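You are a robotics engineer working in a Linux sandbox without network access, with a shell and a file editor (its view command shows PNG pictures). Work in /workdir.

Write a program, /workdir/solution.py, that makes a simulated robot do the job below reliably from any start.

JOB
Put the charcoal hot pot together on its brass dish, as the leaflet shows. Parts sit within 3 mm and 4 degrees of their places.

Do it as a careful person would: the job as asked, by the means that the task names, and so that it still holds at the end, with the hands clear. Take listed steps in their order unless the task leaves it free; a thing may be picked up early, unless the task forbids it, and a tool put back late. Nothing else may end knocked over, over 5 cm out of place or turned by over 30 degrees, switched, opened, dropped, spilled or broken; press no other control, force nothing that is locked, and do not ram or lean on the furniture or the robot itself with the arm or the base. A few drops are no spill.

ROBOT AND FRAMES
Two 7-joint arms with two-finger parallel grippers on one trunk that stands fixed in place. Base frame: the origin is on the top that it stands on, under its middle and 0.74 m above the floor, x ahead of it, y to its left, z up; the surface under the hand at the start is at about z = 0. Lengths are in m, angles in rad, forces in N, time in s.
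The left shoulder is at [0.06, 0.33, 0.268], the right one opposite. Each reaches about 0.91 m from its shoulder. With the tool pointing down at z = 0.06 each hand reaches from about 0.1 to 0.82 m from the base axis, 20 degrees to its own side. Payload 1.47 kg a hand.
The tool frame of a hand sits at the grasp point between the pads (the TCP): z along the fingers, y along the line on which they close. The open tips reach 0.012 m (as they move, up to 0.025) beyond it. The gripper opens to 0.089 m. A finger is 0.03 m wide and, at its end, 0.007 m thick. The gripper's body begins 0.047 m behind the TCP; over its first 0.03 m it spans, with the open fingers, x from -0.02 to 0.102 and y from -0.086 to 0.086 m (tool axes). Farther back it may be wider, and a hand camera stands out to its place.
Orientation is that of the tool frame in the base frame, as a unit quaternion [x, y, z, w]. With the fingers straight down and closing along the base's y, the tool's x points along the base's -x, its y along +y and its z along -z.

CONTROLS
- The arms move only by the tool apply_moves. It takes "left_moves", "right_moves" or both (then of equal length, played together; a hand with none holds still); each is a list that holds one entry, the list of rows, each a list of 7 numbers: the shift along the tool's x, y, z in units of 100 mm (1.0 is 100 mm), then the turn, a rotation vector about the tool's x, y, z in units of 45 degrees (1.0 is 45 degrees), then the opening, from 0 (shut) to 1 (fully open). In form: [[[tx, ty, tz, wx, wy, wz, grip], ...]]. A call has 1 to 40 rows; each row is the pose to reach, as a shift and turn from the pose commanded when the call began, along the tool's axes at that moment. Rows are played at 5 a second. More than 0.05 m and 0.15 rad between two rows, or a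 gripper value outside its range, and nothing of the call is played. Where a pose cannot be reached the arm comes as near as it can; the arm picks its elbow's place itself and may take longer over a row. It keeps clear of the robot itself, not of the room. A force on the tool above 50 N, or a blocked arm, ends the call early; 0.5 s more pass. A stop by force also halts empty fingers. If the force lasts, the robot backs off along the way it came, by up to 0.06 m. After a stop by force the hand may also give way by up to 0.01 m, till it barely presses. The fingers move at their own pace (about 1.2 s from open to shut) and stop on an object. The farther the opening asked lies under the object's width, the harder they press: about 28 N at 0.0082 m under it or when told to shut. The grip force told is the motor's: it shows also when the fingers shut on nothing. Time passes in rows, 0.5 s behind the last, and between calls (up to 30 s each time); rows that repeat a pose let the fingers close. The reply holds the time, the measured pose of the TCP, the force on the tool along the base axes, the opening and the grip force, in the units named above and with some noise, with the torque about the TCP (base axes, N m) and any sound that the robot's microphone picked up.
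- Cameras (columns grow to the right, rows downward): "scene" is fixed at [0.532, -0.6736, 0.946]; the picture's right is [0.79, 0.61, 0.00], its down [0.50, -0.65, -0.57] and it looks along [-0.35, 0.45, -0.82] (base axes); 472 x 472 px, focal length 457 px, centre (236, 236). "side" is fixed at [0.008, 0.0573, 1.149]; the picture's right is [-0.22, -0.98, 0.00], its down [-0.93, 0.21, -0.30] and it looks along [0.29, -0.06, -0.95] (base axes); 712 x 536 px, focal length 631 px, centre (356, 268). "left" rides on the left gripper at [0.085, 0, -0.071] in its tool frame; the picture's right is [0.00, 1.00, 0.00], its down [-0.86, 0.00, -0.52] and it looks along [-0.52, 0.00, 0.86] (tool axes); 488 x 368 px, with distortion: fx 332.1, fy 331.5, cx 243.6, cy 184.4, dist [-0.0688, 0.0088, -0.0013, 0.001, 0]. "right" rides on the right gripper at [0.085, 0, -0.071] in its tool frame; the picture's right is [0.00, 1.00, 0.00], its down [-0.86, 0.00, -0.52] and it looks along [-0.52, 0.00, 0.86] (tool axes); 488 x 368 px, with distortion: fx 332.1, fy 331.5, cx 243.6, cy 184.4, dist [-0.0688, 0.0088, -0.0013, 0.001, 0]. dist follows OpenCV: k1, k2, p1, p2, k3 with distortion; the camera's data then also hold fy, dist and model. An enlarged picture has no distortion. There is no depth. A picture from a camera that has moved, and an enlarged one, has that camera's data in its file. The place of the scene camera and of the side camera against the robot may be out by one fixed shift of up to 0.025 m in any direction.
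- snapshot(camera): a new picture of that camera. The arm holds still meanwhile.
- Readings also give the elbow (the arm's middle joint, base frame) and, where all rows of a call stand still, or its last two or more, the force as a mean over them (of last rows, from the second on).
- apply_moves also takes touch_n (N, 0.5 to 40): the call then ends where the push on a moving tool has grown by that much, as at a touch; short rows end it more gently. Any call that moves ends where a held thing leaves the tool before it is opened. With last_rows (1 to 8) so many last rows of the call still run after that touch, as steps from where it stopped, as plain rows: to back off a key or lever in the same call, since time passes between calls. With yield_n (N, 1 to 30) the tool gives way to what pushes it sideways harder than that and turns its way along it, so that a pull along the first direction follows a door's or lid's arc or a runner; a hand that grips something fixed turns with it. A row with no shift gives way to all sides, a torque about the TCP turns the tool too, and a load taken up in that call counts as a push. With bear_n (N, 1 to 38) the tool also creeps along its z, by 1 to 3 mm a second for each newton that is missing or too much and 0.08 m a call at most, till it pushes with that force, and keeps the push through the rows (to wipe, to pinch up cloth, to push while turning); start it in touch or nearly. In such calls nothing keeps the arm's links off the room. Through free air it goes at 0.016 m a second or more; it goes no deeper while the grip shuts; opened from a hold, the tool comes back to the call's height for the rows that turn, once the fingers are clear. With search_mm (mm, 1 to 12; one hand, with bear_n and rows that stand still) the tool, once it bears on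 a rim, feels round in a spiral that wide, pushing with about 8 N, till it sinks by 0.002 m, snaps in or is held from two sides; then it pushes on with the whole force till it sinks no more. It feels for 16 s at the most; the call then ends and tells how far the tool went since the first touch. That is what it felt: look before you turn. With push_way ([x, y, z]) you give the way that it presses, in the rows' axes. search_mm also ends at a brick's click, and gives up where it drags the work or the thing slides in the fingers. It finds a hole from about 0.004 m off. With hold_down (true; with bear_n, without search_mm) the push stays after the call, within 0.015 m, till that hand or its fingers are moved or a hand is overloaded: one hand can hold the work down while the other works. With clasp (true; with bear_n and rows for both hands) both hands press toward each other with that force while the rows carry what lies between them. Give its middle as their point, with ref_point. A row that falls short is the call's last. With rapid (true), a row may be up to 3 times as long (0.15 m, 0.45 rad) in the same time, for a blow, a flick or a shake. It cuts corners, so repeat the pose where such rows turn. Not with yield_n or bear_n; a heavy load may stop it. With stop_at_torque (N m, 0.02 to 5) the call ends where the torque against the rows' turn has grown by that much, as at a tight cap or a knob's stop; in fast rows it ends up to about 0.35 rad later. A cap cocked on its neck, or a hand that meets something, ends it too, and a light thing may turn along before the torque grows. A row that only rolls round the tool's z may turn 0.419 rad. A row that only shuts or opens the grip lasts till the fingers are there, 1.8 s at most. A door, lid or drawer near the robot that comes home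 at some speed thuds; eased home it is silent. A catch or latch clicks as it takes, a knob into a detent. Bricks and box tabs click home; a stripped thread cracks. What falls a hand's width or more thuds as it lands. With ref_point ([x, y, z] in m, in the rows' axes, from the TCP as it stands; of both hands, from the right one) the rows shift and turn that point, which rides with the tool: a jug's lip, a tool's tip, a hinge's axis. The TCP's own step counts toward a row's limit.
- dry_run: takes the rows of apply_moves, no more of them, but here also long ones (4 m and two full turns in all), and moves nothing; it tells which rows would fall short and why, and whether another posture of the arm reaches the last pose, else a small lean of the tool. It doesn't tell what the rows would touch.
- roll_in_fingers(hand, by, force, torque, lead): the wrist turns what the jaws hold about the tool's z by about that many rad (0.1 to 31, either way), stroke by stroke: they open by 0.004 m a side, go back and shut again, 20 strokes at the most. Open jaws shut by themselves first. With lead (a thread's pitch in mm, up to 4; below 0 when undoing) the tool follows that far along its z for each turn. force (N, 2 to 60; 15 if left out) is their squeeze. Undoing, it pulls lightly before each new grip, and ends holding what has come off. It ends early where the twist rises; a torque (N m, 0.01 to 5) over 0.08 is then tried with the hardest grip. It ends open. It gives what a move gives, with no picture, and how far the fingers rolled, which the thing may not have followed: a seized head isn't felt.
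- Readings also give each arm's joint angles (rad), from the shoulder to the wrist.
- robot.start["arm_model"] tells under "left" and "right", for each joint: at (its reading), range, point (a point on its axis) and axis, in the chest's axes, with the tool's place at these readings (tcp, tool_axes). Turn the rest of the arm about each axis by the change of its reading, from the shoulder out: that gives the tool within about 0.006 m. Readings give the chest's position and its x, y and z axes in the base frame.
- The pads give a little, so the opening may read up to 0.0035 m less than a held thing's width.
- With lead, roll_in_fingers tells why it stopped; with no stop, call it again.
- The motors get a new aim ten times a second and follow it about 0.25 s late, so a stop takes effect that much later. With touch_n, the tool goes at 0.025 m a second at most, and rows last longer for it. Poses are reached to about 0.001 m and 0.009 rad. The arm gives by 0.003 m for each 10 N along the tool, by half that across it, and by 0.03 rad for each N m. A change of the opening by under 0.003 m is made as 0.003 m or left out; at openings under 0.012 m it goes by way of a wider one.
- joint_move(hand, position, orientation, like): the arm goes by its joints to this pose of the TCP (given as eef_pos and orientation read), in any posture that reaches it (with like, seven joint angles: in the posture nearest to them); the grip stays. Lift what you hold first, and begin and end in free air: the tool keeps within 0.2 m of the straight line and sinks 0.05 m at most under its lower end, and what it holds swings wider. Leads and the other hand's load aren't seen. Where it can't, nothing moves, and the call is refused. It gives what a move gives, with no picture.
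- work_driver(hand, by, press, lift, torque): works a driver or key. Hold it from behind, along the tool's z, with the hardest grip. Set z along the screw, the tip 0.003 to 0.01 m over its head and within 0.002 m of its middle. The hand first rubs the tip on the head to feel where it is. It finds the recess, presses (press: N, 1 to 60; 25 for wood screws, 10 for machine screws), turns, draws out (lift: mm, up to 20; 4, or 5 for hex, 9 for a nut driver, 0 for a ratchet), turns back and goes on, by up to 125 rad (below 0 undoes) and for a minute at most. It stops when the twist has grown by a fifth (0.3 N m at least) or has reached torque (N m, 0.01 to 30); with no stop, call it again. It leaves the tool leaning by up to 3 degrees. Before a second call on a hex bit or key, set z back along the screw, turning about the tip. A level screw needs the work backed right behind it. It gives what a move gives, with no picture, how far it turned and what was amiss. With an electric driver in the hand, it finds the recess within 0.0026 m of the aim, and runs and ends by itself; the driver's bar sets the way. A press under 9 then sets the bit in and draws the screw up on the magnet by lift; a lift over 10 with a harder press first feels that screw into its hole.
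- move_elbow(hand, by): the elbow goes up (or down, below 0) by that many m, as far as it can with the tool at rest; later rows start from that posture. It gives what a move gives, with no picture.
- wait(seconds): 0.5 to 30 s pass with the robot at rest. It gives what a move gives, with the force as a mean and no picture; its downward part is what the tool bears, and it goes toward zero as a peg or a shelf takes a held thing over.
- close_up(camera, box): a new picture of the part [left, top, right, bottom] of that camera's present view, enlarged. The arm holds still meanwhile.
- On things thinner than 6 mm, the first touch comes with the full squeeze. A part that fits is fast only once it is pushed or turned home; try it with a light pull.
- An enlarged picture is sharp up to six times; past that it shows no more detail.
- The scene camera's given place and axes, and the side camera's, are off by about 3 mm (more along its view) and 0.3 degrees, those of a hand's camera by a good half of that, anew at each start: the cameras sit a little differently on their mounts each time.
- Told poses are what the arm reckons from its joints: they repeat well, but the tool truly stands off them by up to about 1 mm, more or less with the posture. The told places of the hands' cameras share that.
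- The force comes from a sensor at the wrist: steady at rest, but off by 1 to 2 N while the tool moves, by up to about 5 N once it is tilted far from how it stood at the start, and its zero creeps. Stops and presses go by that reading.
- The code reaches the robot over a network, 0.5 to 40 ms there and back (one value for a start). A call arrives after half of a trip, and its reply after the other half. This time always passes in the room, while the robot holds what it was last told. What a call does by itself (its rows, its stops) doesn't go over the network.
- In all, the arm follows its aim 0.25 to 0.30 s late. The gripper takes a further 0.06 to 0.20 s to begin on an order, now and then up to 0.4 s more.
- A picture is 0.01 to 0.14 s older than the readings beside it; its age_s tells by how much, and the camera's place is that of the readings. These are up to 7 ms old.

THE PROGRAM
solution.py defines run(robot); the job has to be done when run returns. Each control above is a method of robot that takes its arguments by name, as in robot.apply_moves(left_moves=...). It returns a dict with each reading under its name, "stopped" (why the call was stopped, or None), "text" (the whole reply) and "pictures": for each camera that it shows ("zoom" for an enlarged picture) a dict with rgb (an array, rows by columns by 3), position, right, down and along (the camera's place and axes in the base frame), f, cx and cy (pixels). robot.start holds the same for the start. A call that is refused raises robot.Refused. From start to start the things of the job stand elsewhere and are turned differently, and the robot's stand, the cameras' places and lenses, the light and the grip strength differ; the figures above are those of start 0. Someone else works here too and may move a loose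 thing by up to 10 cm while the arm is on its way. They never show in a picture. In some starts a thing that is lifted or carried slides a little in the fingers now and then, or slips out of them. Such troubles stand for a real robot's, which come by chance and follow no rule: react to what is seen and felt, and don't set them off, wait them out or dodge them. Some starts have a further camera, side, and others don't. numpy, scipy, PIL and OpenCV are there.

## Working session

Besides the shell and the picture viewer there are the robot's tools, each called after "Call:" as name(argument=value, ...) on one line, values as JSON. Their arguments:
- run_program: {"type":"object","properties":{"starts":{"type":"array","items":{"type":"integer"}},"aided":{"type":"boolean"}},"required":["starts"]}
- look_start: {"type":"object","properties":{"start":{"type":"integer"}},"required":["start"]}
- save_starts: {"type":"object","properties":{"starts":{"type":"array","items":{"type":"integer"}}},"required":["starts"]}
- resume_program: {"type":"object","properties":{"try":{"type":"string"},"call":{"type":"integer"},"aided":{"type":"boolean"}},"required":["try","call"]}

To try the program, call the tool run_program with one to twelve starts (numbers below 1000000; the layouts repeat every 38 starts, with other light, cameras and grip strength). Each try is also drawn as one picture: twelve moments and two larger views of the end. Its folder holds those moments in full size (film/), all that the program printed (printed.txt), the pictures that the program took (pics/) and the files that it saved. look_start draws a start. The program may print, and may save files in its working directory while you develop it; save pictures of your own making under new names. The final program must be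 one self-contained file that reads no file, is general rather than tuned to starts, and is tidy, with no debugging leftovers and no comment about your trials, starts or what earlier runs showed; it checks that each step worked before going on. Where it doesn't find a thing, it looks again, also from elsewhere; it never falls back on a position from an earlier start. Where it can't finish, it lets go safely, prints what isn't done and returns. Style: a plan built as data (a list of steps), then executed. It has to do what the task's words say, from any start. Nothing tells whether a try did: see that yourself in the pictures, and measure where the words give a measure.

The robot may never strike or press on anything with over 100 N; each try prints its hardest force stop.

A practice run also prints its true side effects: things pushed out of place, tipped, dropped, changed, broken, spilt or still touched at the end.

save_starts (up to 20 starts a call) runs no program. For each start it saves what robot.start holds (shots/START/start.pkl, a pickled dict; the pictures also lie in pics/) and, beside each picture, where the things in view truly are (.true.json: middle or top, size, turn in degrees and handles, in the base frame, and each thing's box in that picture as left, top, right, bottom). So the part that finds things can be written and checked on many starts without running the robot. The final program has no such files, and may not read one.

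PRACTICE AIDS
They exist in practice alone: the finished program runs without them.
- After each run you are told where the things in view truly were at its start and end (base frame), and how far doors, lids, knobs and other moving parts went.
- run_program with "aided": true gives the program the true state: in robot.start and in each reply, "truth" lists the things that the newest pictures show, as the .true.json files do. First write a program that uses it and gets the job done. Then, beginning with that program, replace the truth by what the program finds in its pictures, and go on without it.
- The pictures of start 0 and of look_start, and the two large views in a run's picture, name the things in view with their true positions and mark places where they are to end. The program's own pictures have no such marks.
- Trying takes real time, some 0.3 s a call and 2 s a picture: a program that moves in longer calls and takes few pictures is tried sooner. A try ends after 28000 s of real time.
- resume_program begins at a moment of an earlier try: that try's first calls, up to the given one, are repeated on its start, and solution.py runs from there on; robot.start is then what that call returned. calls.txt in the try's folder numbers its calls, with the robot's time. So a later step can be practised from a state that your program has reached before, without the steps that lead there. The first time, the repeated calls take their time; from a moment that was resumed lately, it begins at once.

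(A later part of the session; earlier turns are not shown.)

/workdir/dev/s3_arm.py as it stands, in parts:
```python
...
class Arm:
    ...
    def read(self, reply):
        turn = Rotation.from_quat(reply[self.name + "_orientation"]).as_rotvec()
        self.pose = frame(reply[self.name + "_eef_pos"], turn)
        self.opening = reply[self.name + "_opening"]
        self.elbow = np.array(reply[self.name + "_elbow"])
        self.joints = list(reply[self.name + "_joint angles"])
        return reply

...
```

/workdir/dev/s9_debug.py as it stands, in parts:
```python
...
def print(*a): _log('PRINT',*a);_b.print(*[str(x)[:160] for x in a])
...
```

Call:
run_program(starts=[2,6,18,0,5,8,11,14,20,24], aided=true)

```text
start 2: the program ran to its end; ended at 934 s after 496 calls; force stops 0; side effects: none; picture: runs/019_start2/film.png
truly, at the start (base frame, m): brass dish middle [0.278, -0.162, 0.01], turned 5.0 degrees; ash pan middle [0.173, 0.042, 0.018], turned -136.0 degrees; brass fire stand middle [0.183, 0.203, 0.038], turned -68.0 degrees; iron grate middle [0.234, -0.387, 0.025], turned -14.0 degrees; charcoal briquette middle [0.333, 0.034, 0.03], turned 61.0 degrees; copper hot pot middle [0.5, 0.232, 0.07], turned 176.0 degrees; broth divider middle [0.183, -0.551, 0.026], turned 55.0 degrees; copper ring lid middle [0.527, -0.585, 0.031], turned 172.0 degrees; chimney pipe middle [0.481, -0.017, 0.036], turned 10.0 degrees; damper cap middle [0.34, -0.384, 0.027], turned -12.0 degrees; white board middle [0.363, 0.14, 0.005], turned -90.0 degrees; hot pot leaflet middle [0.638, -0.17, 0.133], turned -90.0 degrees; cream board middle [0.36, -0.524, 0.005], turned -89.0 degrees
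truly, at the end (base frame, m): brass dish middle [0.278, -0.162, 0.01], turned 5.0 degrees; ash pan middle [0.278, -0.162, 0.018], turned -166.0 degrees; brass fire stand middle [0.278, -0.163, 0.036], turned -127.0 degrees; iron grate middle [0.278, -0.163, 0.06], turned 53.0 degrees; charcoal briquette middle [0.278, -0.162, 0.071], turned 52.0 degrees; copper hot pot middle [0.278, -0.162, 0.117], turned 53.0 degrees; broth divider middle [0.279, -0.144, 0.094], turned -7.0 degrees; copper ring lid middle [0.279, -0.162, 0.141], turned -128.0 degrees; chimney pipe middle [0.278, -0.162, 0.191], turned -27.0 degrees; damper cap middle [0.278, -0.162, 0.227], turned 39.0 degrees; cream board middle [0.36, -0.524, 0.005], turned -89.0 degrees; white board middle [0.363, 0.14, 0.005], turned -90.0 degrees; bamboo tray middle [0.528, 0.5, 0.011], turned -90.0 degrees
fit the copper pot: the left hand was stopped in row 11 (left hand): the held thing left the tool; the commanded pose is now the measured one
fit the broth divider: the right hand was stopped in row 5 (right hand): the held thing left the tool; the commanded pose is now the measured one
The hot pot is put together.
robot 934s real 968s cpu 177s pics 138

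start 6: the program ran to its end; ended at 799 s after 433 calls; force stops 0; side effects: none; picture: runs/019_start6/film.png
truly, at the start (base frame, m): brass dish middle [0.403, -0.161, 0.01], turned -88.0 degrees; ash pan middle [0.206, 0.029, 0.023], turned -124.0 degrees; brass fire stand middle [0.187, 0.17, 0.039], turned 24.0 degrees; iron grate middle [0.274, -0.35, 0.025], turned -101.0 degrees; charcoal briquette middle [0.341, 0.039, 0.03], turned -126.0 degrees; copper hot pot middle [0.495, 0.233, 0.07], turned -29.0 degrees; broth divider middle [0.166, -0.586, 0.026], turned 114.0 degrees; copper ring lid middle [0.487, -0.588, 0.03], turned -63.0 degrees; chimney pipe middle [0.435, -0.054, 0.032], turned -5.0 degrees; damper cap middle [0.423, -0.304, 0.023], turned 100.0 degrees; cream board middle [0.356, -0.474, 0.005], turned -92.0 degrees; white board middle [0.363, 0.14, 0.005], turned -90.0 degrees; hot pot leaflet middle [0.647, -0.14, 0.133], turned -92.0 degrees
truly, at the end (base frame, m): brass dish middle [0.403, -0.161, 0.01], turned -88.0 degrees; ash pan middle [0.403, -0.161, 0.018], turned -124.0 degrees; brass fire stand middle [0.404, -0.161, 0.036], turned 84.0 degrees; iron grate middle [0.404, -0.161, 0.06], turned -67.0 degrees; charcoal briquette middle [0.404, -0.162, 0.071], turned -157.0 degrees; copper hot pot middle [0.404, -0.162, 0.117], turned -95.0 degrees; broth divider middle [0.412, -0.178, 0.094], turned -156.0 degrees; copper ring lid middle [0.403, -0.163, 0.141], turned -96.0 degrees; chimney pipe middle [0.404, -0.162, 0.191], turned 120.0 degrees; damper cap middle [0.404, -0.163, 0.227], turned -177.0 degrees; cream board middle [0.356, -0.474, 0.005], turned -92.0 degrees; white board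 middle [0.363, 0.14, 0.005], turned -90.0 degrees; bamboo tray middle [0.528, 0.5, 0.011], turned -90.0 degrees
The hot pot is put together.
robot 799s real 841s cpu 132s pics 126

start 18: the program ran to its end; ended at 1051 s after 551 calls; force stops 0; side effects: none; picture: runs/019_start18/film.png
truly, at the start (base frame, m): brass dish middle [0.416, -0.162, 0.01], turned -97.0 degrees; ash pan middle [0.209, -0.004, 0.023], turned 58.0 degrees; brass fire stand middle [0.187, 0.221, 0.039], turned 60.0 degrees; iron grate middle [0.194, -0.347, 0.025], turned 10.0 degrees; charcoal briquette middle [0.306, -0.015, 0.03], turned 19.0 degrees; copper hot pot middle [0.488, 0.249, 0.07], turned 34.0 degrees; broth divider middle [0.201, -0.563, 0.029], turned -58.0 degrees; copper ring lid middle [0.486, -0.564, 0.029], turned 73.0 degrees; chimney pipe middle [0.438, -0.053, 0.032], turned 111.0 degrees; damper cap middle [0.38, -0.356, 0.027], turned -91.0 degrees; hot pot leaflet middle [0.642, -0.183, 0.133], turned -89.0 degrees; white board middle [0.363, 0.14, 0.005], turned -90.0 degrees; cream board middle [0.348, -0.439, 0.005], turned -90.0 degrees
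truly, at the end (base frame, m): brass dish middle [0.416, -0.162, 0.01], turned -97.0 degrees; ash pan middle [0.416, -0.162, 0.018], turned 88.0 degrees; brass fire stand middle [0.416, -0.162, 0.036], turned -31.0 degrees; charcoal briquette middle [0.416, -0.162, 0.071], turned 28.0 degrees; copper hot pot middle [0.417, -0.161, 0.117], turned -31.0 degrees; copper ring lid middle [0.417, -0.162, 0.141], turned 149.0 degrees; chimney pipe middle [0.417, -0.161, 0.191], turned -155.0 degrees; damper cap middle [0.417, -0.16, 0.227], turned -59.0 degrees; white board middle [0.363, 0.14, 0.005], turned -90.0 degrees; cream board middle [0.348, -0.439, 0.005], turned -90.0 degrees; bamboo tray middle [0.528, 0.5, 0.011], turned -90.0 degrees
fit the copper pot: the left hand was stopped in row 9 (left hand): the held thing left the tool; the commanded pose is now the measured one
fit the copper pot: the left hand was stopped in row 4 (left hand): the held thing left the tool; the commanded pose is now the measured one
fit the broth divider: the right hand was stopped in row 4 (right hand): the held thing left the tool; the commanded pose is now the measured one
fit the broth divider: the right hand was stopped in row 4 (right hand): the held thing left the tool; the commanded pose is now the measured one
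The hot pot is put together.
robot 1051s real 1022s cpu 174s pics 143

start 0: the program ran to its end; ended at 774 s after 426 calls; force stops 0; side effects: none; picture: runs/019_start0/film.png
truly, at the start (base frame, m): brass dish middle [0.394, -0.05, 0.01], turned 5.0 degrees; ash pan middle [0.201, 0.129, 0.023], turned 163.0 degrees; brass fire stand middle [0.207, 0.302, 0.041], turned -27.0 degrees; iron grate middle [0.198, -0.271, 0.025], turned 29.0 degrees; charcoal briquette middle [0.322, 0.128, 0.03], turned -117.0 degrees; copper hot pot middle [0.414, 0.361, 0.07], turned -98.0 degrees; broth divider middle [0.214, -0.524, 0.026], turned 133.0 degrees; copper ring lid middle [0.465, -0.437, 0.032], turned 161.0 degrees; chimney pipe middle [0.425, 0.174, 0.036], turned -171.0 degrees; damper cap middle [0.413, -0.199, 0.027], turned 78.0 degrees; white board middle [0.314, 0.258, 0.005], turned -92.0 degrees; cream board middle [0.354, -0.345, 0.005], turned -86.0 degrees; hot pot leaflet middle [0.646, -0.038, 0.133], turned -92.0 degrees
truly, at the end (base frame, m): brass dish middle [0.394, -0.05, 0.01], turned 5.0 degrees; ash pan middle [0.393, -0.051, 0.018], turned 163.0 degrees; brass fire stand middle [0.394, -0.05, 0.036], turned -56.0 degrees; iron grate middle [0.394, -0.05, 0.06], turned 34.0 degrees; charcoal briquette middle [0.393, -0.051, 0.071], turned -56.0 degrees; copper hot pot middle [0.394, -0.05, 0.117], turned -56.0 degrees; broth divider middle [0.409, -0.041, 0.094], turned -56.0 degrees; copper ring lid middle [0.396, -0.049, 0.141], turned 123.0 degrees; chimney pipe middle [0.394, -0.05, 0.191], turned 163.0 degrees; damper cap middle [0.394, -0.05, 0.227], turned 175.0 degrees; cream board middle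 [0.354, -0.345, 0.005], turned -86.0 degrees; white board middle [0.314, 0.258, 0.005], turned -92.0 degrees; bamboo tray middle [0.528, 0.65, 0.011], turned -90.0 degrees
fit the charcoal briquette: the charcoal briquette has moved
The hot pot is put together.
robot 774s real 801s cpu 119s pics 122

start 5: the program ran to its end; ended at 776 s after 428 calls; force stops 0; side effects: none; picture: runs/019_start5/film.png
truly, at the start (base frame, m): brass dish middle [0.385, 0.0, 0.01], turned 155.0 degrees; ash pan middle [0.164, 0.201, 0.018], turned 83.0 degrees; brass fire stand middle [0.217, 0.347, 0.041], turned 125.0 degrees; iron grate middle [0.153, -0.201, 0.02], turned 25.0 degrees; charcoal briquette middle [0.326, 0.196, 0.03], turned -134.0 degrees; copper hot pot middle [0.455, 0.418, 0.07], turned -91.0 degrees; broth divider middle [0.221, -0.423, 0.031], turned -113.0 degrees; copper ring lid middle [0.475, -0.453, 0.029], turned 109.0 degrees; chimney pipe middle [0.488, 0.211, 0.036], turned 20.0 degrees; damper cap middle [0.454, -0.193, 0.027], turned -89.0 degrees; red towel middle [0.171, 0.767, 0.023], its own corners [[0.176, 0.879, 0.002], [0.113, 0.752, 0.002], [0.152, 0.652, 0.001], [0.255, 0.827, 0.001]], 23% lying open; bamboo tray middle [0.528, 0.7, 0.011], turned -90.0 degrees; hot pot leaflet middle [0.647, 0.078, 0.133], turned -89.0 degrees; white board middle [0.352, 0.342, 0.005], turned -88.0 degrees; cream board middle [0.346, -0.315, 0.005], turned -94.0 degrees
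truly, at the end (base frame, m): brass dish middle [0.385, 0.0, 0.01], turned 155.0 degrees; ash pan middle [0.384, -0.001, 0.018], turned 85.0 degrees; brass fire stand middle [0.385, -0.001, 0.036], turned 4.0 degrees; iron grate middle [0.386, -0.001, 0.06], turned -56.0 degrees; charcoal briquette middle [0.386, -0.001, 0.071], turned -115.0 degrees; copper hot pot middle [0.386, 0.001, 0.117], turned -176.0 degrees; broth divider middle [0.384, 0.019, 0.094], turned 4.0 degrees; copper ring lid middle [0.385, 0.001, 0.141], turned -175.0 degrees; chimney pipe middle [0.385, 0.0, 0.191], turned -6.0 degrees; damper cap middle [0.385, 0.0, 0.227], turned -55.0 degrees; white board middle [0.352, 0.342, 0.005], turned -88.0 degrees; cream board middle [0.346, -0.315, 0.005], turned -94.0 degrees; bamboo tray middle [0.528, 0.7, 0.011], turned -90.0 degrees
fit the iron grate: the iron grate has moved
The hot pot is put together.
robot 776s real 802s cpu 119s pics 122

start 8: the program ran to its end; ended at 777 s after 433 calls; force stops 0; side effects: none; picture: runs/019_start8/film.png
truly, at the start (base frame, m): brass dish middle [0.406, -0.046, 0.01], turned -71.0 degrees; ash pan middle [0.181, 0.128, 0.019], turned 59.0 degrees; brass fire stand middle [0.24, 0.266, 0.041], turned -177.0 degrees; iron grate middle [0.276, -0.314, 0.025], turned -95.0 degrees; charcoal briquette middle [0.327, 0.129, 0.03], turned -55.0 degrees; copper hot pot middle [0.479, 0.315, 0.07], turned -115.0 degrees; broth divider middle [0.195, -0.506, 0.029], turned -134.0 degrees; copper ring lid middle [0.402, -0.476, 0.032], turned -3.0 degrees; chimney pipe middle [0.449, 0.132, 0.036], turned -90.0 degrees; damper cap middle [0.418, -0.28, 0.027], turned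 -123.0 degrees; white board middle [0.364, 0.247, 0.005], turned -90.0 degrees; hot pot leaflet middle [0.638, -0.07, 0.133], turned -90.0 degrees; cream board middle [0.363, -0.38, 0.005], turned -90.0 degrees
truly, at the end (base frame, m): brass dish middle [0.406, -0.046, 0.01], turned -71.0 degrees; ash pan middle [0.407, -0.046, 0.018], turned 88.0 degrees; brass fire stand middle [0.406, -0.047, 0.036], turned 124.0 degrees; iron grate middle [0.406, -0.047, 0.06], turned -56.0 degrees; charcoal briquette middle [0.406, -0.047, 0.071], turned -57.0 degrees; copper hot pot middle [0.406, -0.047, 0.117], turned -56.0 degrees; broth divider middle [0.424, -0.055, 0.094], turned -116.0 degrees; copper ring lid middle [0.407, -0.047, 0.141], turned 124.0 degrees; chimney pipe middle [0.407, -0.046, 0.191], turned -116.0 degrees; damper cap middle [0.407, -0.046, 0.227], turned -90.0 degrees; cream board middle [0.363, -0.38, 0.005], turned -90.0 degrees; white board middle [0.364, 0.247, 0.005], turned -90.0 degrees; bamboo tray middle [0.528, 0.6, 0.011], turned -90.0 degrees
fit the broth divider: neither hand has a way to take the broth divider as it lies
The hot pot is put together.
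robot 777s real 820s cpu 127s pics 125

start 11: the program ran to its end; ended at 722 s after 392 calls; force stops 0; side effects: none; picture: runs/019_start11/film.png
truly, at the start (base frame, m): brass dish middle [0.412, -0.164, 0.01], turned -72.0 degrees; ash pan middle [0.151, -0.005, 0.018], turned 56.0 degrees; brass fire stand middle [0.166, 0.181, 0.038], turned 41.0 degrees; iron grate middle [0.272, -0.408, 0.025], turned -12.0 degrees; charcoal briquette middle [0.335, 0.052, 0.03], turned 80.0 degrees; copper hot pot middle [0.396, 0.224, 0.07], turned 10.0 degrees; broth divider middle [0.201, -0.576, 0.031], turned -9.0 degrees; copper ring lid middle [0.461, -0.591, 0.03], turned 3.0 degrees; chimney pipe middle [0.466, 0.002, 0.036], turned -52.0 degrees; damper cap middle [0.427, -0.362, 0.027], turned 168.0 degrees; white board middle [0.349, 0.141, 0.005], turned -92.0 degrees; hot pot leaflet middle [0.645, -0.167, 0.133], turned -90.0 degrees; cream board middle [0.344, -0.48, 0.005], turned -89.0 degrees
truly, at the end (base frame, m): brass dish middle [0.412, -0.164, 0.01], turned -72.0 degrees; ash pan middle [0.412, -0.164, 0.018], turned -4.0 degrees; brass fire stand middle [0.413, -0.164, 0.036], turned 130.0 degrees; iron grate middle [0.413, -0.164, 0.06], turned 10.0 degrees; charcoal briquette middle [0.414, -0.164, 0.071], turned 71.0 degrees; copper hot pot middle [0.414, -0.164, 0.117], turned -49.0 degrees; broth divider middle [0.411, -0.145, 0.094], turned 11.0 degrees; copper ring lid middle [0.413, -0.164, 0.141], turned 131.0 degrees; chimney pipe middle [0.414, -0.164, 0.191], turned -71.0 degrees; damper cap middle [0.414, -0.165, 0.227], turned -152.0 degrees; cream board middle [0.343, -0.48, 0.005], turned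 -89.0 degrees; white board middle [0.349, 0.141, 0.005], turned -92.0 degrees; bamboo tray middle [0.528, 0.5, 0.011], turned -90.0 degrees
The hot pot is put together.
robot 722s real 770s cpu 119s pics 114

start 14: the program ran to its end; ended at 712 s after 394 calls; force stops 0; side effects: none; picture: runs/019_start14/film.png
truly, at the start (base frame, m): brass dish middle [0.395, -0.169, 0.01], turned -86.0 degrees; ash pan middle [0.162, 0.037, 0.013], turned -1.0 degrees; brass fire stand middle [0.242, 0.19, 0.041], turned 3.0 degrees; iron grate middle [0.235, -0.321, 0.025], turned 86.0 degrees; charcoal briquette middle [0.355, -0.034, 0.026], turned 65.0 degrees; copper hot pot middle [0.425, 0.185, 0.07], turned -90.0 degrees; broth divider middle [0.193, -0.492, 0.031], turned -169.0 degrees; copper ring lid middle [0.469, -0.57, 0.032], turned -75.0 degrees; chimney pipe middle [0.448, 0.025, 0.036], turned -90.0 degrees; damper cap middle [0.341, -0.356, 0.027], turned 106.0 degrees; white board middle [0.363, 0.14, 0.005], turned -90.0 degrees; hot pot leaflet middle [0.646, -0.157, 0.133], turned -92.0 degrees; cream board middle [0.359, -0.479, 0.005], turned -87.0 degrees
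truly, at the end (base frame, m): brass dish middle [0.395, -0.169, 0.01], turned -86.0 degrees; ash pan middle [0.395, -0.169, 0.018], turned -31.0 degrees; brass fire stand middle [0.396, -0.169, 0.036], turned 2.0 degrees; iron grate middle [0.396, -0.169, 0.06], turned 152.0 degrees; charcoal briquette middle [0.396, -0.17, 0.071], turned 61.0 degrees; copper hot pot middle [0.396, -0.169, 0.117], turned -178.0 degrees; broth divider middle [0.412, -0.177, 0.094], turned -118.0 degrees; copper ring lid middle [0.397, -0.169, 0.141], turned 2.0 degrees; chimney pipe middle [0.397, -0.169, 0.191], turned -118.0 degrees; damper cap middle [0.397, -0.168, 0.227], turned 134.0 degrees; cream board middle [0.359, -0.479, 0.005], turned -87.0 degrees; white board middle [0.363, 0.14, 0.005], turned -90.0 degrees; bamboo tray middle [0.528, 0.5, 0.011], turned -90.0 degrees
The hot pot is put together.
robot 712s real 741s cpu 113s pics 116

start 20: the program ran to its end; ended at 816 s after 440 calls; force stops 0; side effects: none; picture: runs/019_start20/film.png
truly, at the start (base frame, m): brass dish middle [0.296, -0.218, 0.01], turned -89.0 degrees; ash pan middle [0.138, -0.059, 0.02], turned 126.0 degrees; brass fire stand middle [0.208, 0.151, 0.041], turned -173.0 degrees; iron grate middle [0.105, -0.484, 0.02], turned -137.0 degrees; charcoal briquette middle [0.283, -0.062, 0.03], turned -170.0 degrees; copper hot pot middle [0.441, 0.146, 0.07], turned 167.0 degrees; broth divider middle [0.142, -0.671, 0.029], turned -128.0 degrees; copper ring lid middle [0.479, -0.592, 0.031], turned -164.0 degrees; chimney pipe middle [0.375, -0.039, 0.036], turned 52.0 degrees; damper cap middle [0.374, -0.382, 0.023], turned 54.0 degrees; white board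 middle [0.313, 0.09, 0.005], turned -90.0 degrees; cream board middle [0.31, -0.556, 0.005], turned -88.0 degrees; hot pot leaflet middle [0.598, -0.242, 0.133], turned -89.0 degrees
truly, at the end (base frame, m): brass dish middle [0.296, -0.218, 0.01], turned -89.0 degrees; ash pan middle [0.296, -0.217, 0.018], turned 157.0 degrees; brass fire stand middle [0.296, -0.217, 0.036], turned -174.0 degrees; iron grate middle [0.296, -0.217, 0.06], turned -54.0 degrees; charcoal briquette middle [0.297, -0.217, 0.071], turned -175.0 degrees; copper hot pot middle [0.297, -0.218, 0.117], turned -173.0 degrees; broth divider middle [0.299, -0.237, 0.094], turned -173.0 degrees; copper ring lid middle [0.297, -0.218, 0.141], turned 7.0 degrees; chimney pipe middle [0.298, -0.218, 0.191], turned 31.0 degrees; damper cap middle [0.298, -0.218, 0.227], turned 123.0 degrees; cream board middle [0.31, -0.556, 0.005], turned -88.0 degrees; white board middle [0.313, 0.09, 0.005], turned -90.0 degrees; bamboo tray middle [0.478, 0.45, 0.011], turned -90.0 degrees
fit the broth divider: neither hand has a way to take the broth divider as it lies
The hot pot is put together.
robot 816s real 826s cpu 125s pics 125

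start 24: the program ran to its end; ended at 700 s after 392 calls; force stops 0; side effects: none; picture: runs/019_start24/film.png
truly, at the start (base frame, m): brass dish middle [0.4, -0.071, 0.01], turned -110.0 degrees; ash pan middle [0.174, 0.095, 0.018], turned -20.0 degrees; brass fire stand middle [0.266, 0.334, 0.041], turned -3.0 degrees; iron grate middle [0.25, -0.258, 0.025], turned -167.0 degrees; charcoal briquette middle [0.349, 0.142, 0.03], turned -88.0 degrees; copper hot pot middle [0.488, 0.339, 0.07], turned -95.0 degrees; broth divider middle [0.167, -0.447, 0.028], turned 86.0 degrees; copper ring lid middle [0.491, -0.501, 0.03], turned 66.0 degrees; chimney pipe middle [0.449, 0.15, 0.036], turned -88.0 degrees; damper cap middle [0.357, -0.248, 0.027], turned -43.0 degrees; hot pot leaflet middle [0.638, -0.07, 0.133], turned -90.0 degrees; white board middle [0.36, 0.262, 0.005], turned -88.0 degrees; cream board middle [0.363, -0.402, 0.005], turned -89.0 degrees
truly, at the end (base frame, m): brass dish middle [0.4, -0.071, 0.01], turned -110.0 degrees; ash pan middle [0.4, -0.071, 0.018], turned -21.0 degrees; brass fire stand middle [0.4, -0.072, 0.036], turned -61.0 degrees; iron grate middle [0.4, -0.071, 0.06], turned -151.0 degrees; charcoal briquette middle [0.4, -0.072, 0.071], turned -62.0 degrees; copper hot pot middle [0.402, -0.071, 0.117], turned -62.0 degrees; broth divider middle [0.399, -0.09, 0.094], turned 178.0 degrees; copper ring lid middle [0.402, -0.071, 0.141], turned 117.0 degrees; chimney pipe middle [0.402, -0.072, 0.191], turned -116.0 degrees; damper cap middle [0.402, -0.072, 0.227], turned -14.0 degrees; cream board middle [0.363, -0.402, 0.005], turned -89.0 degrees; white board middle [0.36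, 0.262, 0.005], turned -88.0 degrees; bamboo tray middle [0.528, 0.6, 0.011], turned -90.0 degrees
The hot pot is put together.
robot 700s real 739s cpu 114s pics 118
```

View /workdir/runs/019_start18/film.png

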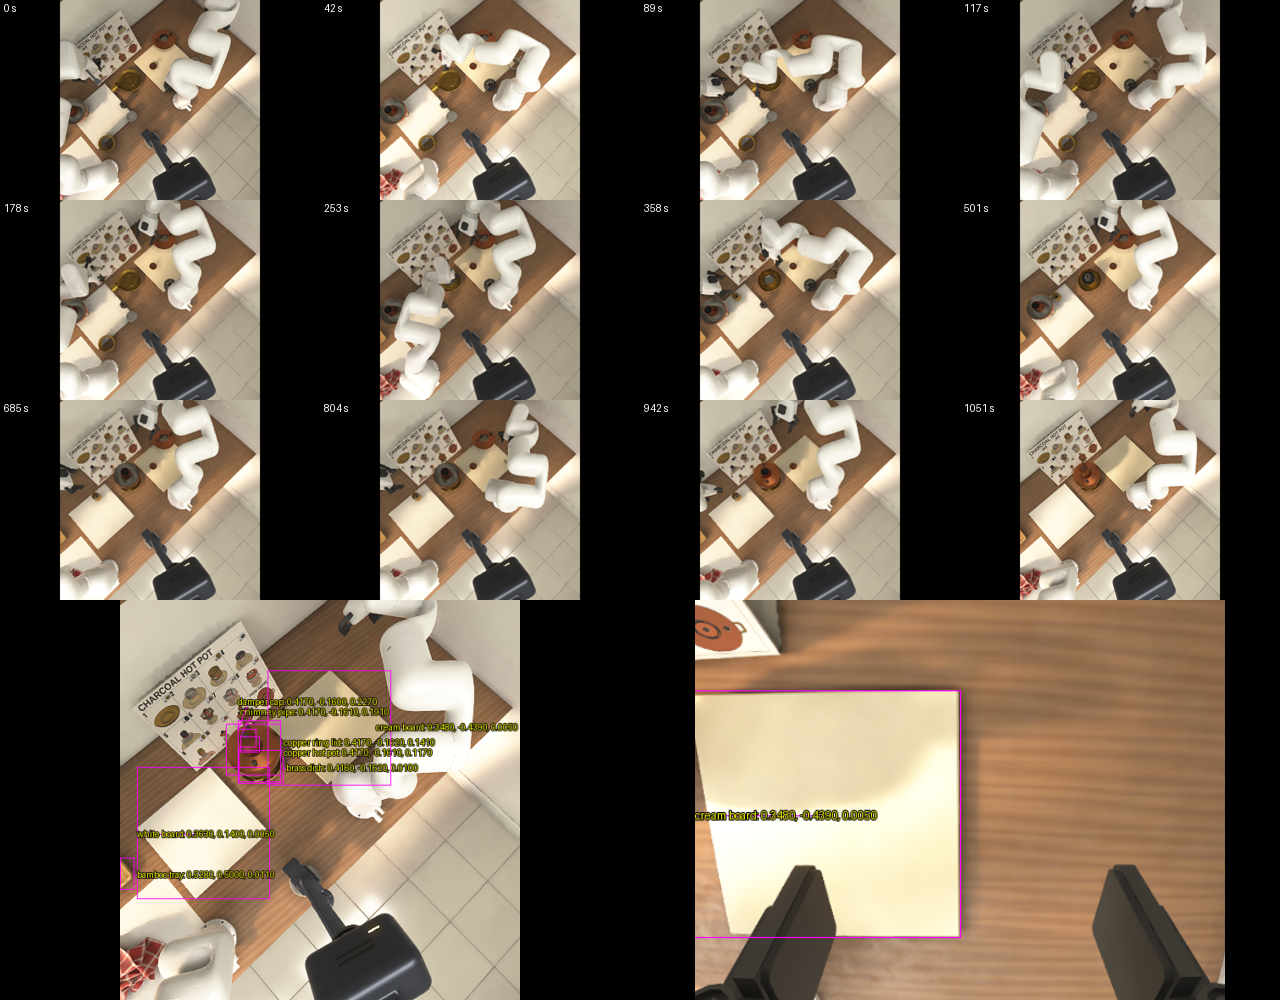

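```bash
cd /workdir/runs && for r in 019_start0 019_start24 019_start11; do echo == $r; sed -n '/STEP fit the copper pot/,$p' $r/log.txt | grep -E "relate|feel.*F|DONE" | grep -v "divider" | sed 's/ feel None//; s/ None$//' | awk '/relate/{r=1} r&&/left/{print; r=0; next} /relate/' | cut -c8-120; done; grep -hE "SHORT|dry|UNWIND|cannot" 019_*/log.txt | cut -c1-220 | head -30
```

```text
== 019_start0
c273   relate copper pot [ 0.3 -0.9 47.9] tilt 0.5 yaw 179.7
c275   left [ 0.4 -0.6  0.4] F [-0.9, 0.4, -5.1]
c277   relate copper pot [-0.4 -0.  19.4] tilt 0.0 yaw -179.8
c279   left [-0.4  0.3 -0.6] F [-0.7, -0.1, -3.7]
c286   relate copper pot [-0.8  0.7 -0.2] tilt 0.3 yaw -179.5
c301   left [ 0.1  0.2 -0.4] F [0.0, -0.2, 0.0]
c345   relate ring lid [ 0.1  1.6 69.8] tilt 0.3 yaw 179.5
c347   left [ 0.1 -0.   0. ] F [0.4, -0.2, -1.7]
c349   relate ring lid [ 0.3 -0.3 16.1] tilt 0.2 yaw -179.8
c351   left [-0.1  0.5 -0.1] F [0.2, -0.5, -1.0]
c359   relate ring lid [0.4 2.  0. ] tilt 0.3 yaw 179.2
c372   left [-0.1  0.  -0.3] F [-0.5, -0.1, -0.2]
c379   relate chimney pipe [ 0.5  1.2 21.3] tilt 0.5 yaw 29.6
c381   left [0.3 0.3 0.2] F [-0.8, 0.2, -0.7]
c389   relate chimney pipe [-0.3 -0.4 -0.2] tilt 0.5 yaw 28.8
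c389   relate ring lid [0.2 1.9 0.1] tilt 0.3 yaw -0.7
c405   left [ 0.2 -0.8  0.4] F [0.1, -0.1, 0.0]
c412   relate damper cap [-0.2  2.4 15.7] tilt 0.3 yaw 150.2
c414   left [-0.2  0.1 -0.4] F [0.4, -0.4, -0.4]
c422   relate damper cap [ 0.4  0.2 -0.1] tilt 0.3 yaw 150.4
c422   relate ring lid [0.4 1.9 0.1] tilt 0.2 yaw -0.2
== 019_start24
c236   relate copper pot [-0.   0.1 46.7] tilt 0.3 yaw -179.6
c238   left [ 0.4 -0.3  1. ] F [0.1, 0.0, -4.6]
c240   relate copper pot [-0.2  0.3 19.3] tilt 0.3 yaw 179.8
c242   left [-0.6 -0.4 -0.7] F [0.0, 0.1, -4.4]
c249   relate copper pot [-0.2  0.5  0.1] tilt 0.1 yaw 180.0
c264   left [ 0.1  0.4 -0.4] F [-0.1, 0.3, 0.3]
c309   relate ring lid [ 0.7 -1.  69.3] tilt 0.1 yaw 179.6
c311   left [ 0.1 -0.3  0.3] F [0.1, 0.5, -1.6]
c313   relate ring lid [ 0.   0.9 15.6] tilt 0.3 yaw 179.7
c315   left [-0.7  0.4 -0.9] F [2.4, 0.7, 0.5]
c323   relate ring lid [-0.4  0.3  0. ] tilt 0.1 yaw 179.3
c336   left [-0.1  1.2 -0.1] F [-0.1, -0.4, 0.2]
c343   relate chimney pipe [ 0.4 -0.2 16.9] tilt 0.4 yaw 30.1
c346   relate chimney pipe [ 0.3  0.2 22.5] tilt 0.7 yaw 29.8
c348   left [0.2 0.3 0.2] F [-0.2, 0.0, -0.4]
c356   relate chimney pipe [ 1.8 -0.3 -0.1] tilt 0.8 yaw 28.3
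c356   relate ring lid [-0.7  0.1  0.3] tilt 0.1 yaw -1.2
c371   left [-0.2  0.1 -0.1] F [-0.2, 0.4, 0.2]
c378   relate damper cap [-1.8 -1.2 16.2] tilt 0.7 yaw 89.2
c380   left [ 0.1  0.3 -0.2] F [0.0, 0.6, -0.3]
c388   relate damper cap [ 0.6 -0.3 -0. ] tilt 0.2 yaw 89.0
c388   relate ring lid [-0.8  0.5  0.1] tilt 0.1 yaw -0.2
== 019_start11
c241   relate copper pot [ 1.1  0.  48.1] tilt 0.1 yaw -180.0
c243   left [-0.  -0.1 -0.2] F [0.5, -0.4, -4.7]
c245   relate copper pot [-0.5  0.6 20.1] tilt 0.3 yaw 179.9
c247   left [ 0.  -0.5 -0.3] F [-0.4, 0.2, -1.5]
c256   relate copper pot [ 0.  -0.7 -0.2] tilt 0.2 yaw -179.5
c271   left [-0.6  0.8 -0.3] F [-0.4, -0.1, 0.2]
c312   relate ring lid [ 0.   0.9 69.3] tilt 0.1 yaw 0.2
c314   left [0.4 0.  0. ] F [-0.3, -0.2, -1.6]
c316   relate ring lid [ 0.  -0.  15.8] tilt 0.1 yaw 0.4
c318   left [ 0.6 -0.3 -0.6] F [0.0, -0.4, -0.9]
c326   relate ring lid [ 0.5  0.5 -0. ] tilt 0.2 yaw -0.2
c339   left [-0.5 -0.3  0.4] F [0.1, -0.6, 0.0]
c345   relate chimney pipe [ 0.3  0.4 21.6] tilt 0.7 yaw -150.1
c347   left [0.3 0.4 0.7] F [0.1, -0.4, -0.7]
c355   relate chimney pipe [-1.2  1.  -0.3] tilt 0.8 yaw -149.8
c355   relate ring lid [0.7 0.4 0.2] tilt 0.2 yaw -0.5
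c370   left [ 0.6  0.1 -0.7] F [-0.6, -0.1, -0.2]
c377   relate damper cap [ 1.5  0.6 17.2] tilt 1.1 yaw -91.2
c379   left [0.9 0.3 0.3] F [-0.3, -0.4, -0.6]
c387   relate damper cap [-0.5 -0.1 -0.3] tilt 0.3 yaw -91.0
c387   relate ring lid [-0.   1.5 -0.1] tilt 0.1 yaw -0.2
  64.3 c31    dry left hand would fall short: row 2, 3, 4, 5, 6, 7, 8, 9 (row 2: the arm would meet the other arm; short by 0.012 m and 0.175 rad; another posture of the arm reaches the last pose)
  64.3 c31   cannot follow
  64.3 c32    dry left hand would fall short: row 2, 3, 4, 5, 6, 7, 8, 9 (row 2: the arm would meet the other arm; short by 0.01 m and 0.175 rad; another posture of the arm reaches the last pose)
  64.3 c32   cannot follow
  64.3 c33    dry left hand would fall short: row 2, 3, 4, 5, 6, 7, 8, 9 (row 2: the arm would meet the other arm; short by 0.008 m and 0.175 rad; another posture of the arm reaches the last pose)
  64.3 c33   cannot follow
  64.3 c34    dry left hand would fall short: row 2, 3, 4, 5, 6, 7, 8, 9 (row 2: the arm would meet the other arm; short by 0.007 m and 0.175 rad; another posture of the arm reaches the last pose)
  64.3 c34   cannot follow
  64.3 c35    dry left hand would fall short: row 2, 3, 4, 5, 6, 7, 8, 9, 10 (row 2: the arm would meet the other arm; short by 0.011 m and 0.175 rad; another posture of the arm reaches the last pose)
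  64.3 c35   cannot follow
  64.3 c36    dry left hand would fall short: row 2, 3, 4, 5, 6, 7, 8, 9 (row 2: the arm would meet the other arm; short by 0.006 m and 0.157 rad; another posture of the arm reaches the last pose)
  64.3 c36   cannot follow
  64.3 c37    dry left hand would fall short: row 2, 3, 4, 5, 6, 7, 8, 9 (row 2: the arm would meet the other arm; short by 0.007 m and 0.175 rad; another posture of the arm reaches the last pose)
  64.3 c37   cannot follow
  64.3 c38    dry left hand would fall short: row 2, 3, 4, 5, 6, 7, 8 (row 2: the arm would meet the other arm; short by 0.009 m and 0.175 rad; another posture of the arm reaches the last pose)
  64.3 c38   cannot follow
  64.3 c39    dry left hand would fall short: row 2, 3, 4, 5, 6, 7, 8, 9, 10 (row 2: the arm would meet the other arm; short by 0.008 m and 0.175 rad; another posture of the arm reaches the last pose)
  64.3 c39   cannot follow
  64.3 c40    dry left hand would fall short: row 2, 3, 4, 5, 6, 7, 8, 9, 10, 11 (row 2: the arm would meet the other arm; short by 0.01 m and 0.175 rad; another posture of the arm reaches the last pose)
  64.3 c40   cannot follow
  54.3 c28    dry left hand would fall short: row 11, 12 (row 11: the arm would meet the other arm; short by 0.051 m and 0.157 rad; no clear posture reaches the last pose from here; it does with the tool turned by [-0.
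  54.3 c28   cannot follow
```

```bash
cd /workdir/runs && for r in 019_start24 019_start11 019_start20; do echo == $r; grep TRUE $r/log.txt | tail -6 | sed 's/pan.*stand/stand/; s/grate.*pot/pot/; s/divider[^ ]* [^ ]* [^ ]*//' | cut -c14-200; done; sed -n '/STEP fit the chimney/,$p' 019_start24/log.txt | grep -E "fit#|relate" | cut -c8-150 | head -36; grep -c "cannot" 019_*/log.txt;  grep -hE "SHORT|dry|UNWIND" 019_*/log.txt | sed 's/.*(row [0-9]*://; s/;.*//' | sort | uniq -c
```

```text
== 019_start24
TRUE dish[0, 0, 10]y-110t0 stand[0, -1, 36]y-61t0 pot[1, 0, 117]y-62t0
TRUE dish[0, 0, 10]y-110t0 stand[0, -1, 36]y-61t0 pot[1, 0, 117]y-62t0 
TRUE dish[0, 0, 10]y-110t0 stand[0, -1, 36]y-61t0 pot[2, 0, 117]y-62t0  lid[2, 0, 141]y117t0
TRUE dish[0, 0, 10]y-110t0 stand[0, -1, 36]y-61t0 pot[2, 0, 117]y-62t0  lid[2, 0, 141]y117t0 pipe[2, -1, 191]y-116t0
TRUE dish[0, 0, 10]y-110t0 stand[0, -1, 36]y-61t0 pot[2, 0, 117]y-62t0  lid[2, 0, 141]y117t0 pipe[2, -1, 191]y-116t0 cap[2, -1, 227]y-14t0
TRUE dish[0, 0, 10]y-110t0 stand[0, -1, 36]y-61t0 pot[2, 0, 117]y-62t0  lid[2, 0, 141]y117t0 pipe[2, -1, 191]y-116t0 cap[2, -1, 227]y-14t0
== 019_start11
TRUE dish[0, 0, 10]y-72t0 stand[1, 0, 36]y130t0 pot[2, 0, 117]y-49t0
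TRUE dish[0, 0, 10]y-72t0 stand[1, 0, 36]y130t0 pot[2, 0, 117]y-49t0 
TRUE dish[0, 0, 10]y-72t0 stand[1, 0, 36]y130t0 pot[2, 0, 117]y-49t0  lid[1, 0, 141]y131t0
TRUE dish[0, 0, 10]y-72t0 stand[1, 0, 36]y130t0 pot[2, 0, 117]y-49t0  lid[1, 0, 141]y131t0 pipe[2, 0, 191]y-71t0
TRUE dish[0, 0, 10]y-72t0 stand[1, 0, 36]y130t0 pot[2, 0, 117]y-49t0  lid[1, 0, 141]y131t0 pipe[2, 0, 191]y-71t0 cap[2, -1, 227]y-152t0
TRUE dish[0, 0, 10]y-72t0 stand[1, 0, 36]y130t0 pot[2, 0, 117]y-49t0  lid[1, 0, 141]y131t0 pipe[2, 0, 191]y-71t0 cap[2, -1, 227]y-152t0
== 019_start20
TRUE dish[0, 0, 10]y-89t0 stand[0, 1, 36]y-174t0 pot[1, 0, 117]y-173t0
TRUE dish[0, 0, 10]y-89t0 stand[0, 1, 36]y-174t0 pot[1, 0, 117]y-173t0 
TRUE dish[0, 0, 10]y-89t0 stand[0, 1, 36]y-174t0 pot[1, 0, 117]y-173t0  lid[1, 0, 141]y7t0
TRUE dish[0, 0, 10]y-89t0 stand[0, 1, 36]y-174t0 pot[1, 0, 117]y-173t0  lid[1, 0, 141]y7t0 pipe[2, 0, 191]y31t0
TRUE dish[0, 0, 10]y-89t0 stand[0, 1, 36]y-174t0 pot[1, 0, 117]y-173t0  lid[1, 0, 141]y7t0 pipe[2, 0, 191]y31t0 cap[2, 0, 227]y123t0
TRUE dish[0, 0, 10]y-89t0 stand[0, 1, 36]y-174t0 pot[1, 0, 117]y-173t0  lid[1, 0, 141]y7t0 pipe[2, 0, 191]y31t0 cap[2, 0, 227]y123t0
c324    fit#112 ring lid ['l99'] q 0.76 (0.76/0.97) n 341 moved [-0.1  0.2 -0.2] [ 0.  -0.  -0.6] 0.4s
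c331    fit#113 chimney pipe ['l100', 'l101'] q 0.75 (0.75/0.97) n 339 moved [-0.2  0.1 -0.2] [-0.1  0.1 -0. ] 0.7s
c335    fit#114 chimney pipe ['l102'] q 0.85 (0.85/0.99) n 165 moved [-0.5  0.4 -0.7] [-0. -0. -0.] 0.2s
c339    fit#115 chimney pipe ['l103'] q 0.84 (0.84/0.93) n 159 moved [-0.1  0.1  0.3] [-0.1  0.1 -0. ] 0.5s
c343    fit#116 chimney pipe ['r104'] q 0.66 (0.66/0.76) n 186 moved [ 0.9  0.4 -5.7] [-1.1 -0.3 -0. ] 0.7s
c343    fit#117 ring lid ['r104'] q 0.65 (0.65/0.69) n 316 moved [ 1.1  0.4 -0.1] [-0.   0.   0.2] 0.5s
c343    fit#118 chimney pipe ['l105'] q 0.82 (0.82/0.54) n 157 moved [ 0.2 -0.4 -4.2] [-0. -0. -0.] 0.5s
c343    fit#119 ring lid ['l105'] q 0.76 (0.76/0.97) n 246 moved [0.1 0.3 0.4] [-0.   0.  -0.1] 0.5s
c343   relate chimney pipe [ 0.4 -0.2 16.9] tilt 0.4 yaw 30.1
c346    fit#120 chimney pipe ['r106'] q 0.63 (0.63/0.79) n 186 moved [-0.1 -1.1  0.3] [ 0.3  0.2 -0.1] 0.5s
c346    fit#121 ring lid ['r106'] q 0.64 (0.64/0.66) n 316 moved [-0.1 -0.  -0.1] [-0.  0.  0.] 0.4s
c346    fit#122 chimney pipe ['l107'] q 0.80 (0.80/0.60) n 157 moved [-0.9 -0.6  1.1] [0.4 0.1 0. ] 0.4s
c346    fit#123 ring lid ['l107'] q 0.77 (0.77/0.97) n 246 moved [-0.9 -0.   0.5] [-0.   0.  -0.3] 0.4s
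c346   relate chimney pipe [ 0.3  0.2 22.5] tilt 0.7 yaw 29.8
c356    fit#124 chimney pipe ['l108'] q 0.79 (0.79/0.87) n 149 moved [-0.4 -1.1 -1.2] [ 0.2 -0.3 -0. ] 0.4s
c356    fit#125 ring lid ['l108'] q 0.75 (0.75/0.99) n 336 moved [-1.1 -0.3  0. ] [ 0.  -0.  -0.2] 0.6s
c356    fit#126 chimney pipe ['r109'] q 0.67 (0.67/0.76) n 149 moved [ 0.3  0.6 -2.9] [-1.7 -0.4 -0. ] 0.3s
c356    fit#127 ring lid ['r109'] q 0.67 (0.67/0.73) n 317 moved [ 0.   0.  -0.1] [-0.  0. -0.] 0.4s
c356   relate chimney pipe [ 1.8 -0.3 -0.1] tilt 0.8 yaw 28.3
c356    fit#128 ring lid ['l108'] q 0.77 (0.77/0.98) n 337 moved [0.1 0.2 0.2] [ 0.1 -0.2 -0. ] 0.8s
c356    fit#129 copper pot ['l108'] q 0.57 (0.57/0.94) n 155 moved [ 0.2 -0.3  0. ] [ 0.  -0.   0.7] 0.5s
c356    fit#130 ring lid ['r109'] q 0.68 (0.68/0.76) n 317 moved [ 1.1  0.4 -0.2] [-0.1  0.   0.2] 0.9s
c356    fit#131 copper pot ['r109'] q 0.46 (0.46/0.85) n 156 moved [ 1.5 -0.8 -0.2] [0.  0.  1.6] 0.5s
c356   relate ring lid [-0.7  0.1  0.3] tilt 0.1 yaw -1.2
c359    fit#132 ring lid ['l110'] q 0.76 (0.76/0.96) n 338 moved [-0.4  0.4 -0.1] [ 0.  -0.  -0.7] 0.5s
c366    fit#133 damper cap ['r111', 'r112'] q 0.72 (0.72/0.77) n 240 moved [ 0.3 -0.1 -0.2] [-0.4  0.3 -0. ] 0.5s
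c370    fit#134 damper cap ['r113'] q 0.77 (0.77/0.70) n 118 moved [-0.4  0.3 -0.1] [ 0. -0.  0.] 0.2s
c374    fit#135 damper cap ['r114'] q 0.73 (0.73/0.79) n 93 moved [-0.1  0.1  0. ] [-0.4  0.  -0. ] 0.5s
c378    fit#136 damper cap ['l115'] q 0.67 (0.67/0.94) n 118 moved [-1.1 -1.4 -1.1] [ 0.6  0.7 -0. ] 0.8s
c378    fit#137 ring lid ['l115'] q 0.75 (0.75/0.95) n 339 moved [ 0.1 -0.  -0.1] [ 0. -0. -0.] 0.7s
c378    fit#138 damper cap ['r116'] q 0.65 (0.65/0.79) n 94 moved [ 0.3 -0.1 -0.6] [ 0.2 -0.4  0. ] 0.5s
c378    fit#139 ring lid ['r116'] q 0.71 (0.71/0.82) n 289 moved [1.1 0.4 0.1] [ 0.  -0.  -0.1] 0.7s
c378   relate damper cap [-1.8 -1.2 16.2] tilt 0.7 yaw 89.2
c388    fit#140 damper cap ['l117'] q 0.75 (0.75/0.93) n 114 moved [-0.1 -3.1 -2.8] [ 0.2 -0.3  0. ] 0.4s
c388    fit#141 ring lid ['l117'] q 0.76 (0.76/0.95) n 339 moved [-0.  0. -0.] [ 0. -0.  0.] 0.5s
c388    fit#142 damper cap ['r118'] q 0.66 (0.66/0.89) n 114 moved [ 1.2  0.3 -2.4] [ 0.  -0.2  0. ] 0.3s
019_start0/log.txt:0
019_start11/log.txt:0
019_start14/log.txt:0
019_start18/log.txt:0
019_start2/log.txt:10
019_start20/log.txt:1
019_start24/log.txt:0
019_start5/log.txt:0
019_start6/log.txt:0
019_start8/log.txt:0
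     11  the arm would meet the other arm
```

```bash
cd /workdir/runs && cat > ../dev/st.py <<'EOF'
import re,sys,numpy as np
np.set_printoptions(precision=2,suppress=True)
D={}
num=lambda s:np.array(list(map(float,re.findall(r'-?\d+\.?\d*',s))))
P=dict(pan='dish',stand='dish',grate='stand',briquette='stand',pot='stand',lid='pot',pipe='pot',cap='pipe')
for run in sys.argv[1:]:
    L=open(f'/workdir/runs/{run}/log.txt').read().splitlines();feels=[];rel={};last=None;prev={}
    for l in L:
        if ' feel ' in l: feels.append(num(re.search(r'left (\[.*?\])',l)[1]))
        m=re.search(r'relate .*?(\w+) (\[.*\]) tilt (\S+) yaw (\S+)',l)
        if m: rel.setdefault(m[1],[]).append(num(m[2]))
        m=re.search(r'DONE .*?(\w+) site .* yaw (\S+)',l)
        if m:
            last=m[1];a=np.radians(float(m[2]));R=np.array([[np.cos(a),-np.sin(a)],[np.sin(a),np.cos(a)]])
            row=[*-feels[-2][:2],*R@rel[last][-1][:2]]
        if 'TRUE' in l and last in P:
            T={k:num(v) for k,v in re.findall(r'(\w+)(\[.*?\])',l)}
            if last in T: D.setdefault(last,[]).append(row+[*(T[last]-T[P[last]])[:2],*(T[P[last]]-prev.get(P[last],T[P[last]]))[:2]])
            last=None
        if 'TRUE' in l: prev={k:num(v) for k,v in re.findall(r'(\w+)(\[.*?\])',l)}
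print('arm residual | measured after | true vs parent | parent shift')
for k,v in D.items(): print(k.ljust(10),np.mean(v,0),' sd',np.std(v,0))
EOF
python ../dev/st.py 019_*
```

```text
arm residual | measured after | true vs parent | parent shift
pan        [-0.08 -0.09 -0.1   0.02 -0.1  -0.1   0.    0.  ]  sd [0.31 0.36 0.31 0.39 0.54 0.54 0.   0.  ]
stand      [ 0.06 -0.03  0.22 -0.09  0.3  -0.3   0.    0.  ]  sd [0.33 0.42 0.29 0.6  0.46 0.64 0.   0.  ]
grate      [ 0.12  0.06  0.17 -0.05  0.2   0.    0.    0.  ]  sd [0.41 0.29 0.39 0.35 0.4  0.45 0.   0.  ]
briquette  [ 0.16  0.12  0.36 -0.14  0.3  -0.1   0.    0.  ]  sd [0.37 0.42 0.41 0.59 0.64 0.54 0.   0.  ]
pot        [0.2  0.08 0.33 0.16 0.4  0.1  0.   0.  ]  sd [0.35 0.38 0.32 0.8  0.49 0.7  0.   0.  ]
lid        [ 0.08 -0.18  0.16 -0.07  0.2  -0.1   0.2   0.2 ]  sd [0.39 0.28 0.91 0.62 0.98 0.54 0.4  0.4 ]
pipe       [-0.11 -0.05  0.32 -0.8   0.2   0.    0.    0.  ]  sd [0.21 0.31 0.41 0.83 0.6  0.45 0.   0.  ]
cap        [-0.11 -0.09  0.09 -0.05  0.    0.    0.   -0.1 ]  sd [0.29 0.32 0.2  0.54 0.   0.63 0.   0.3 ]
```

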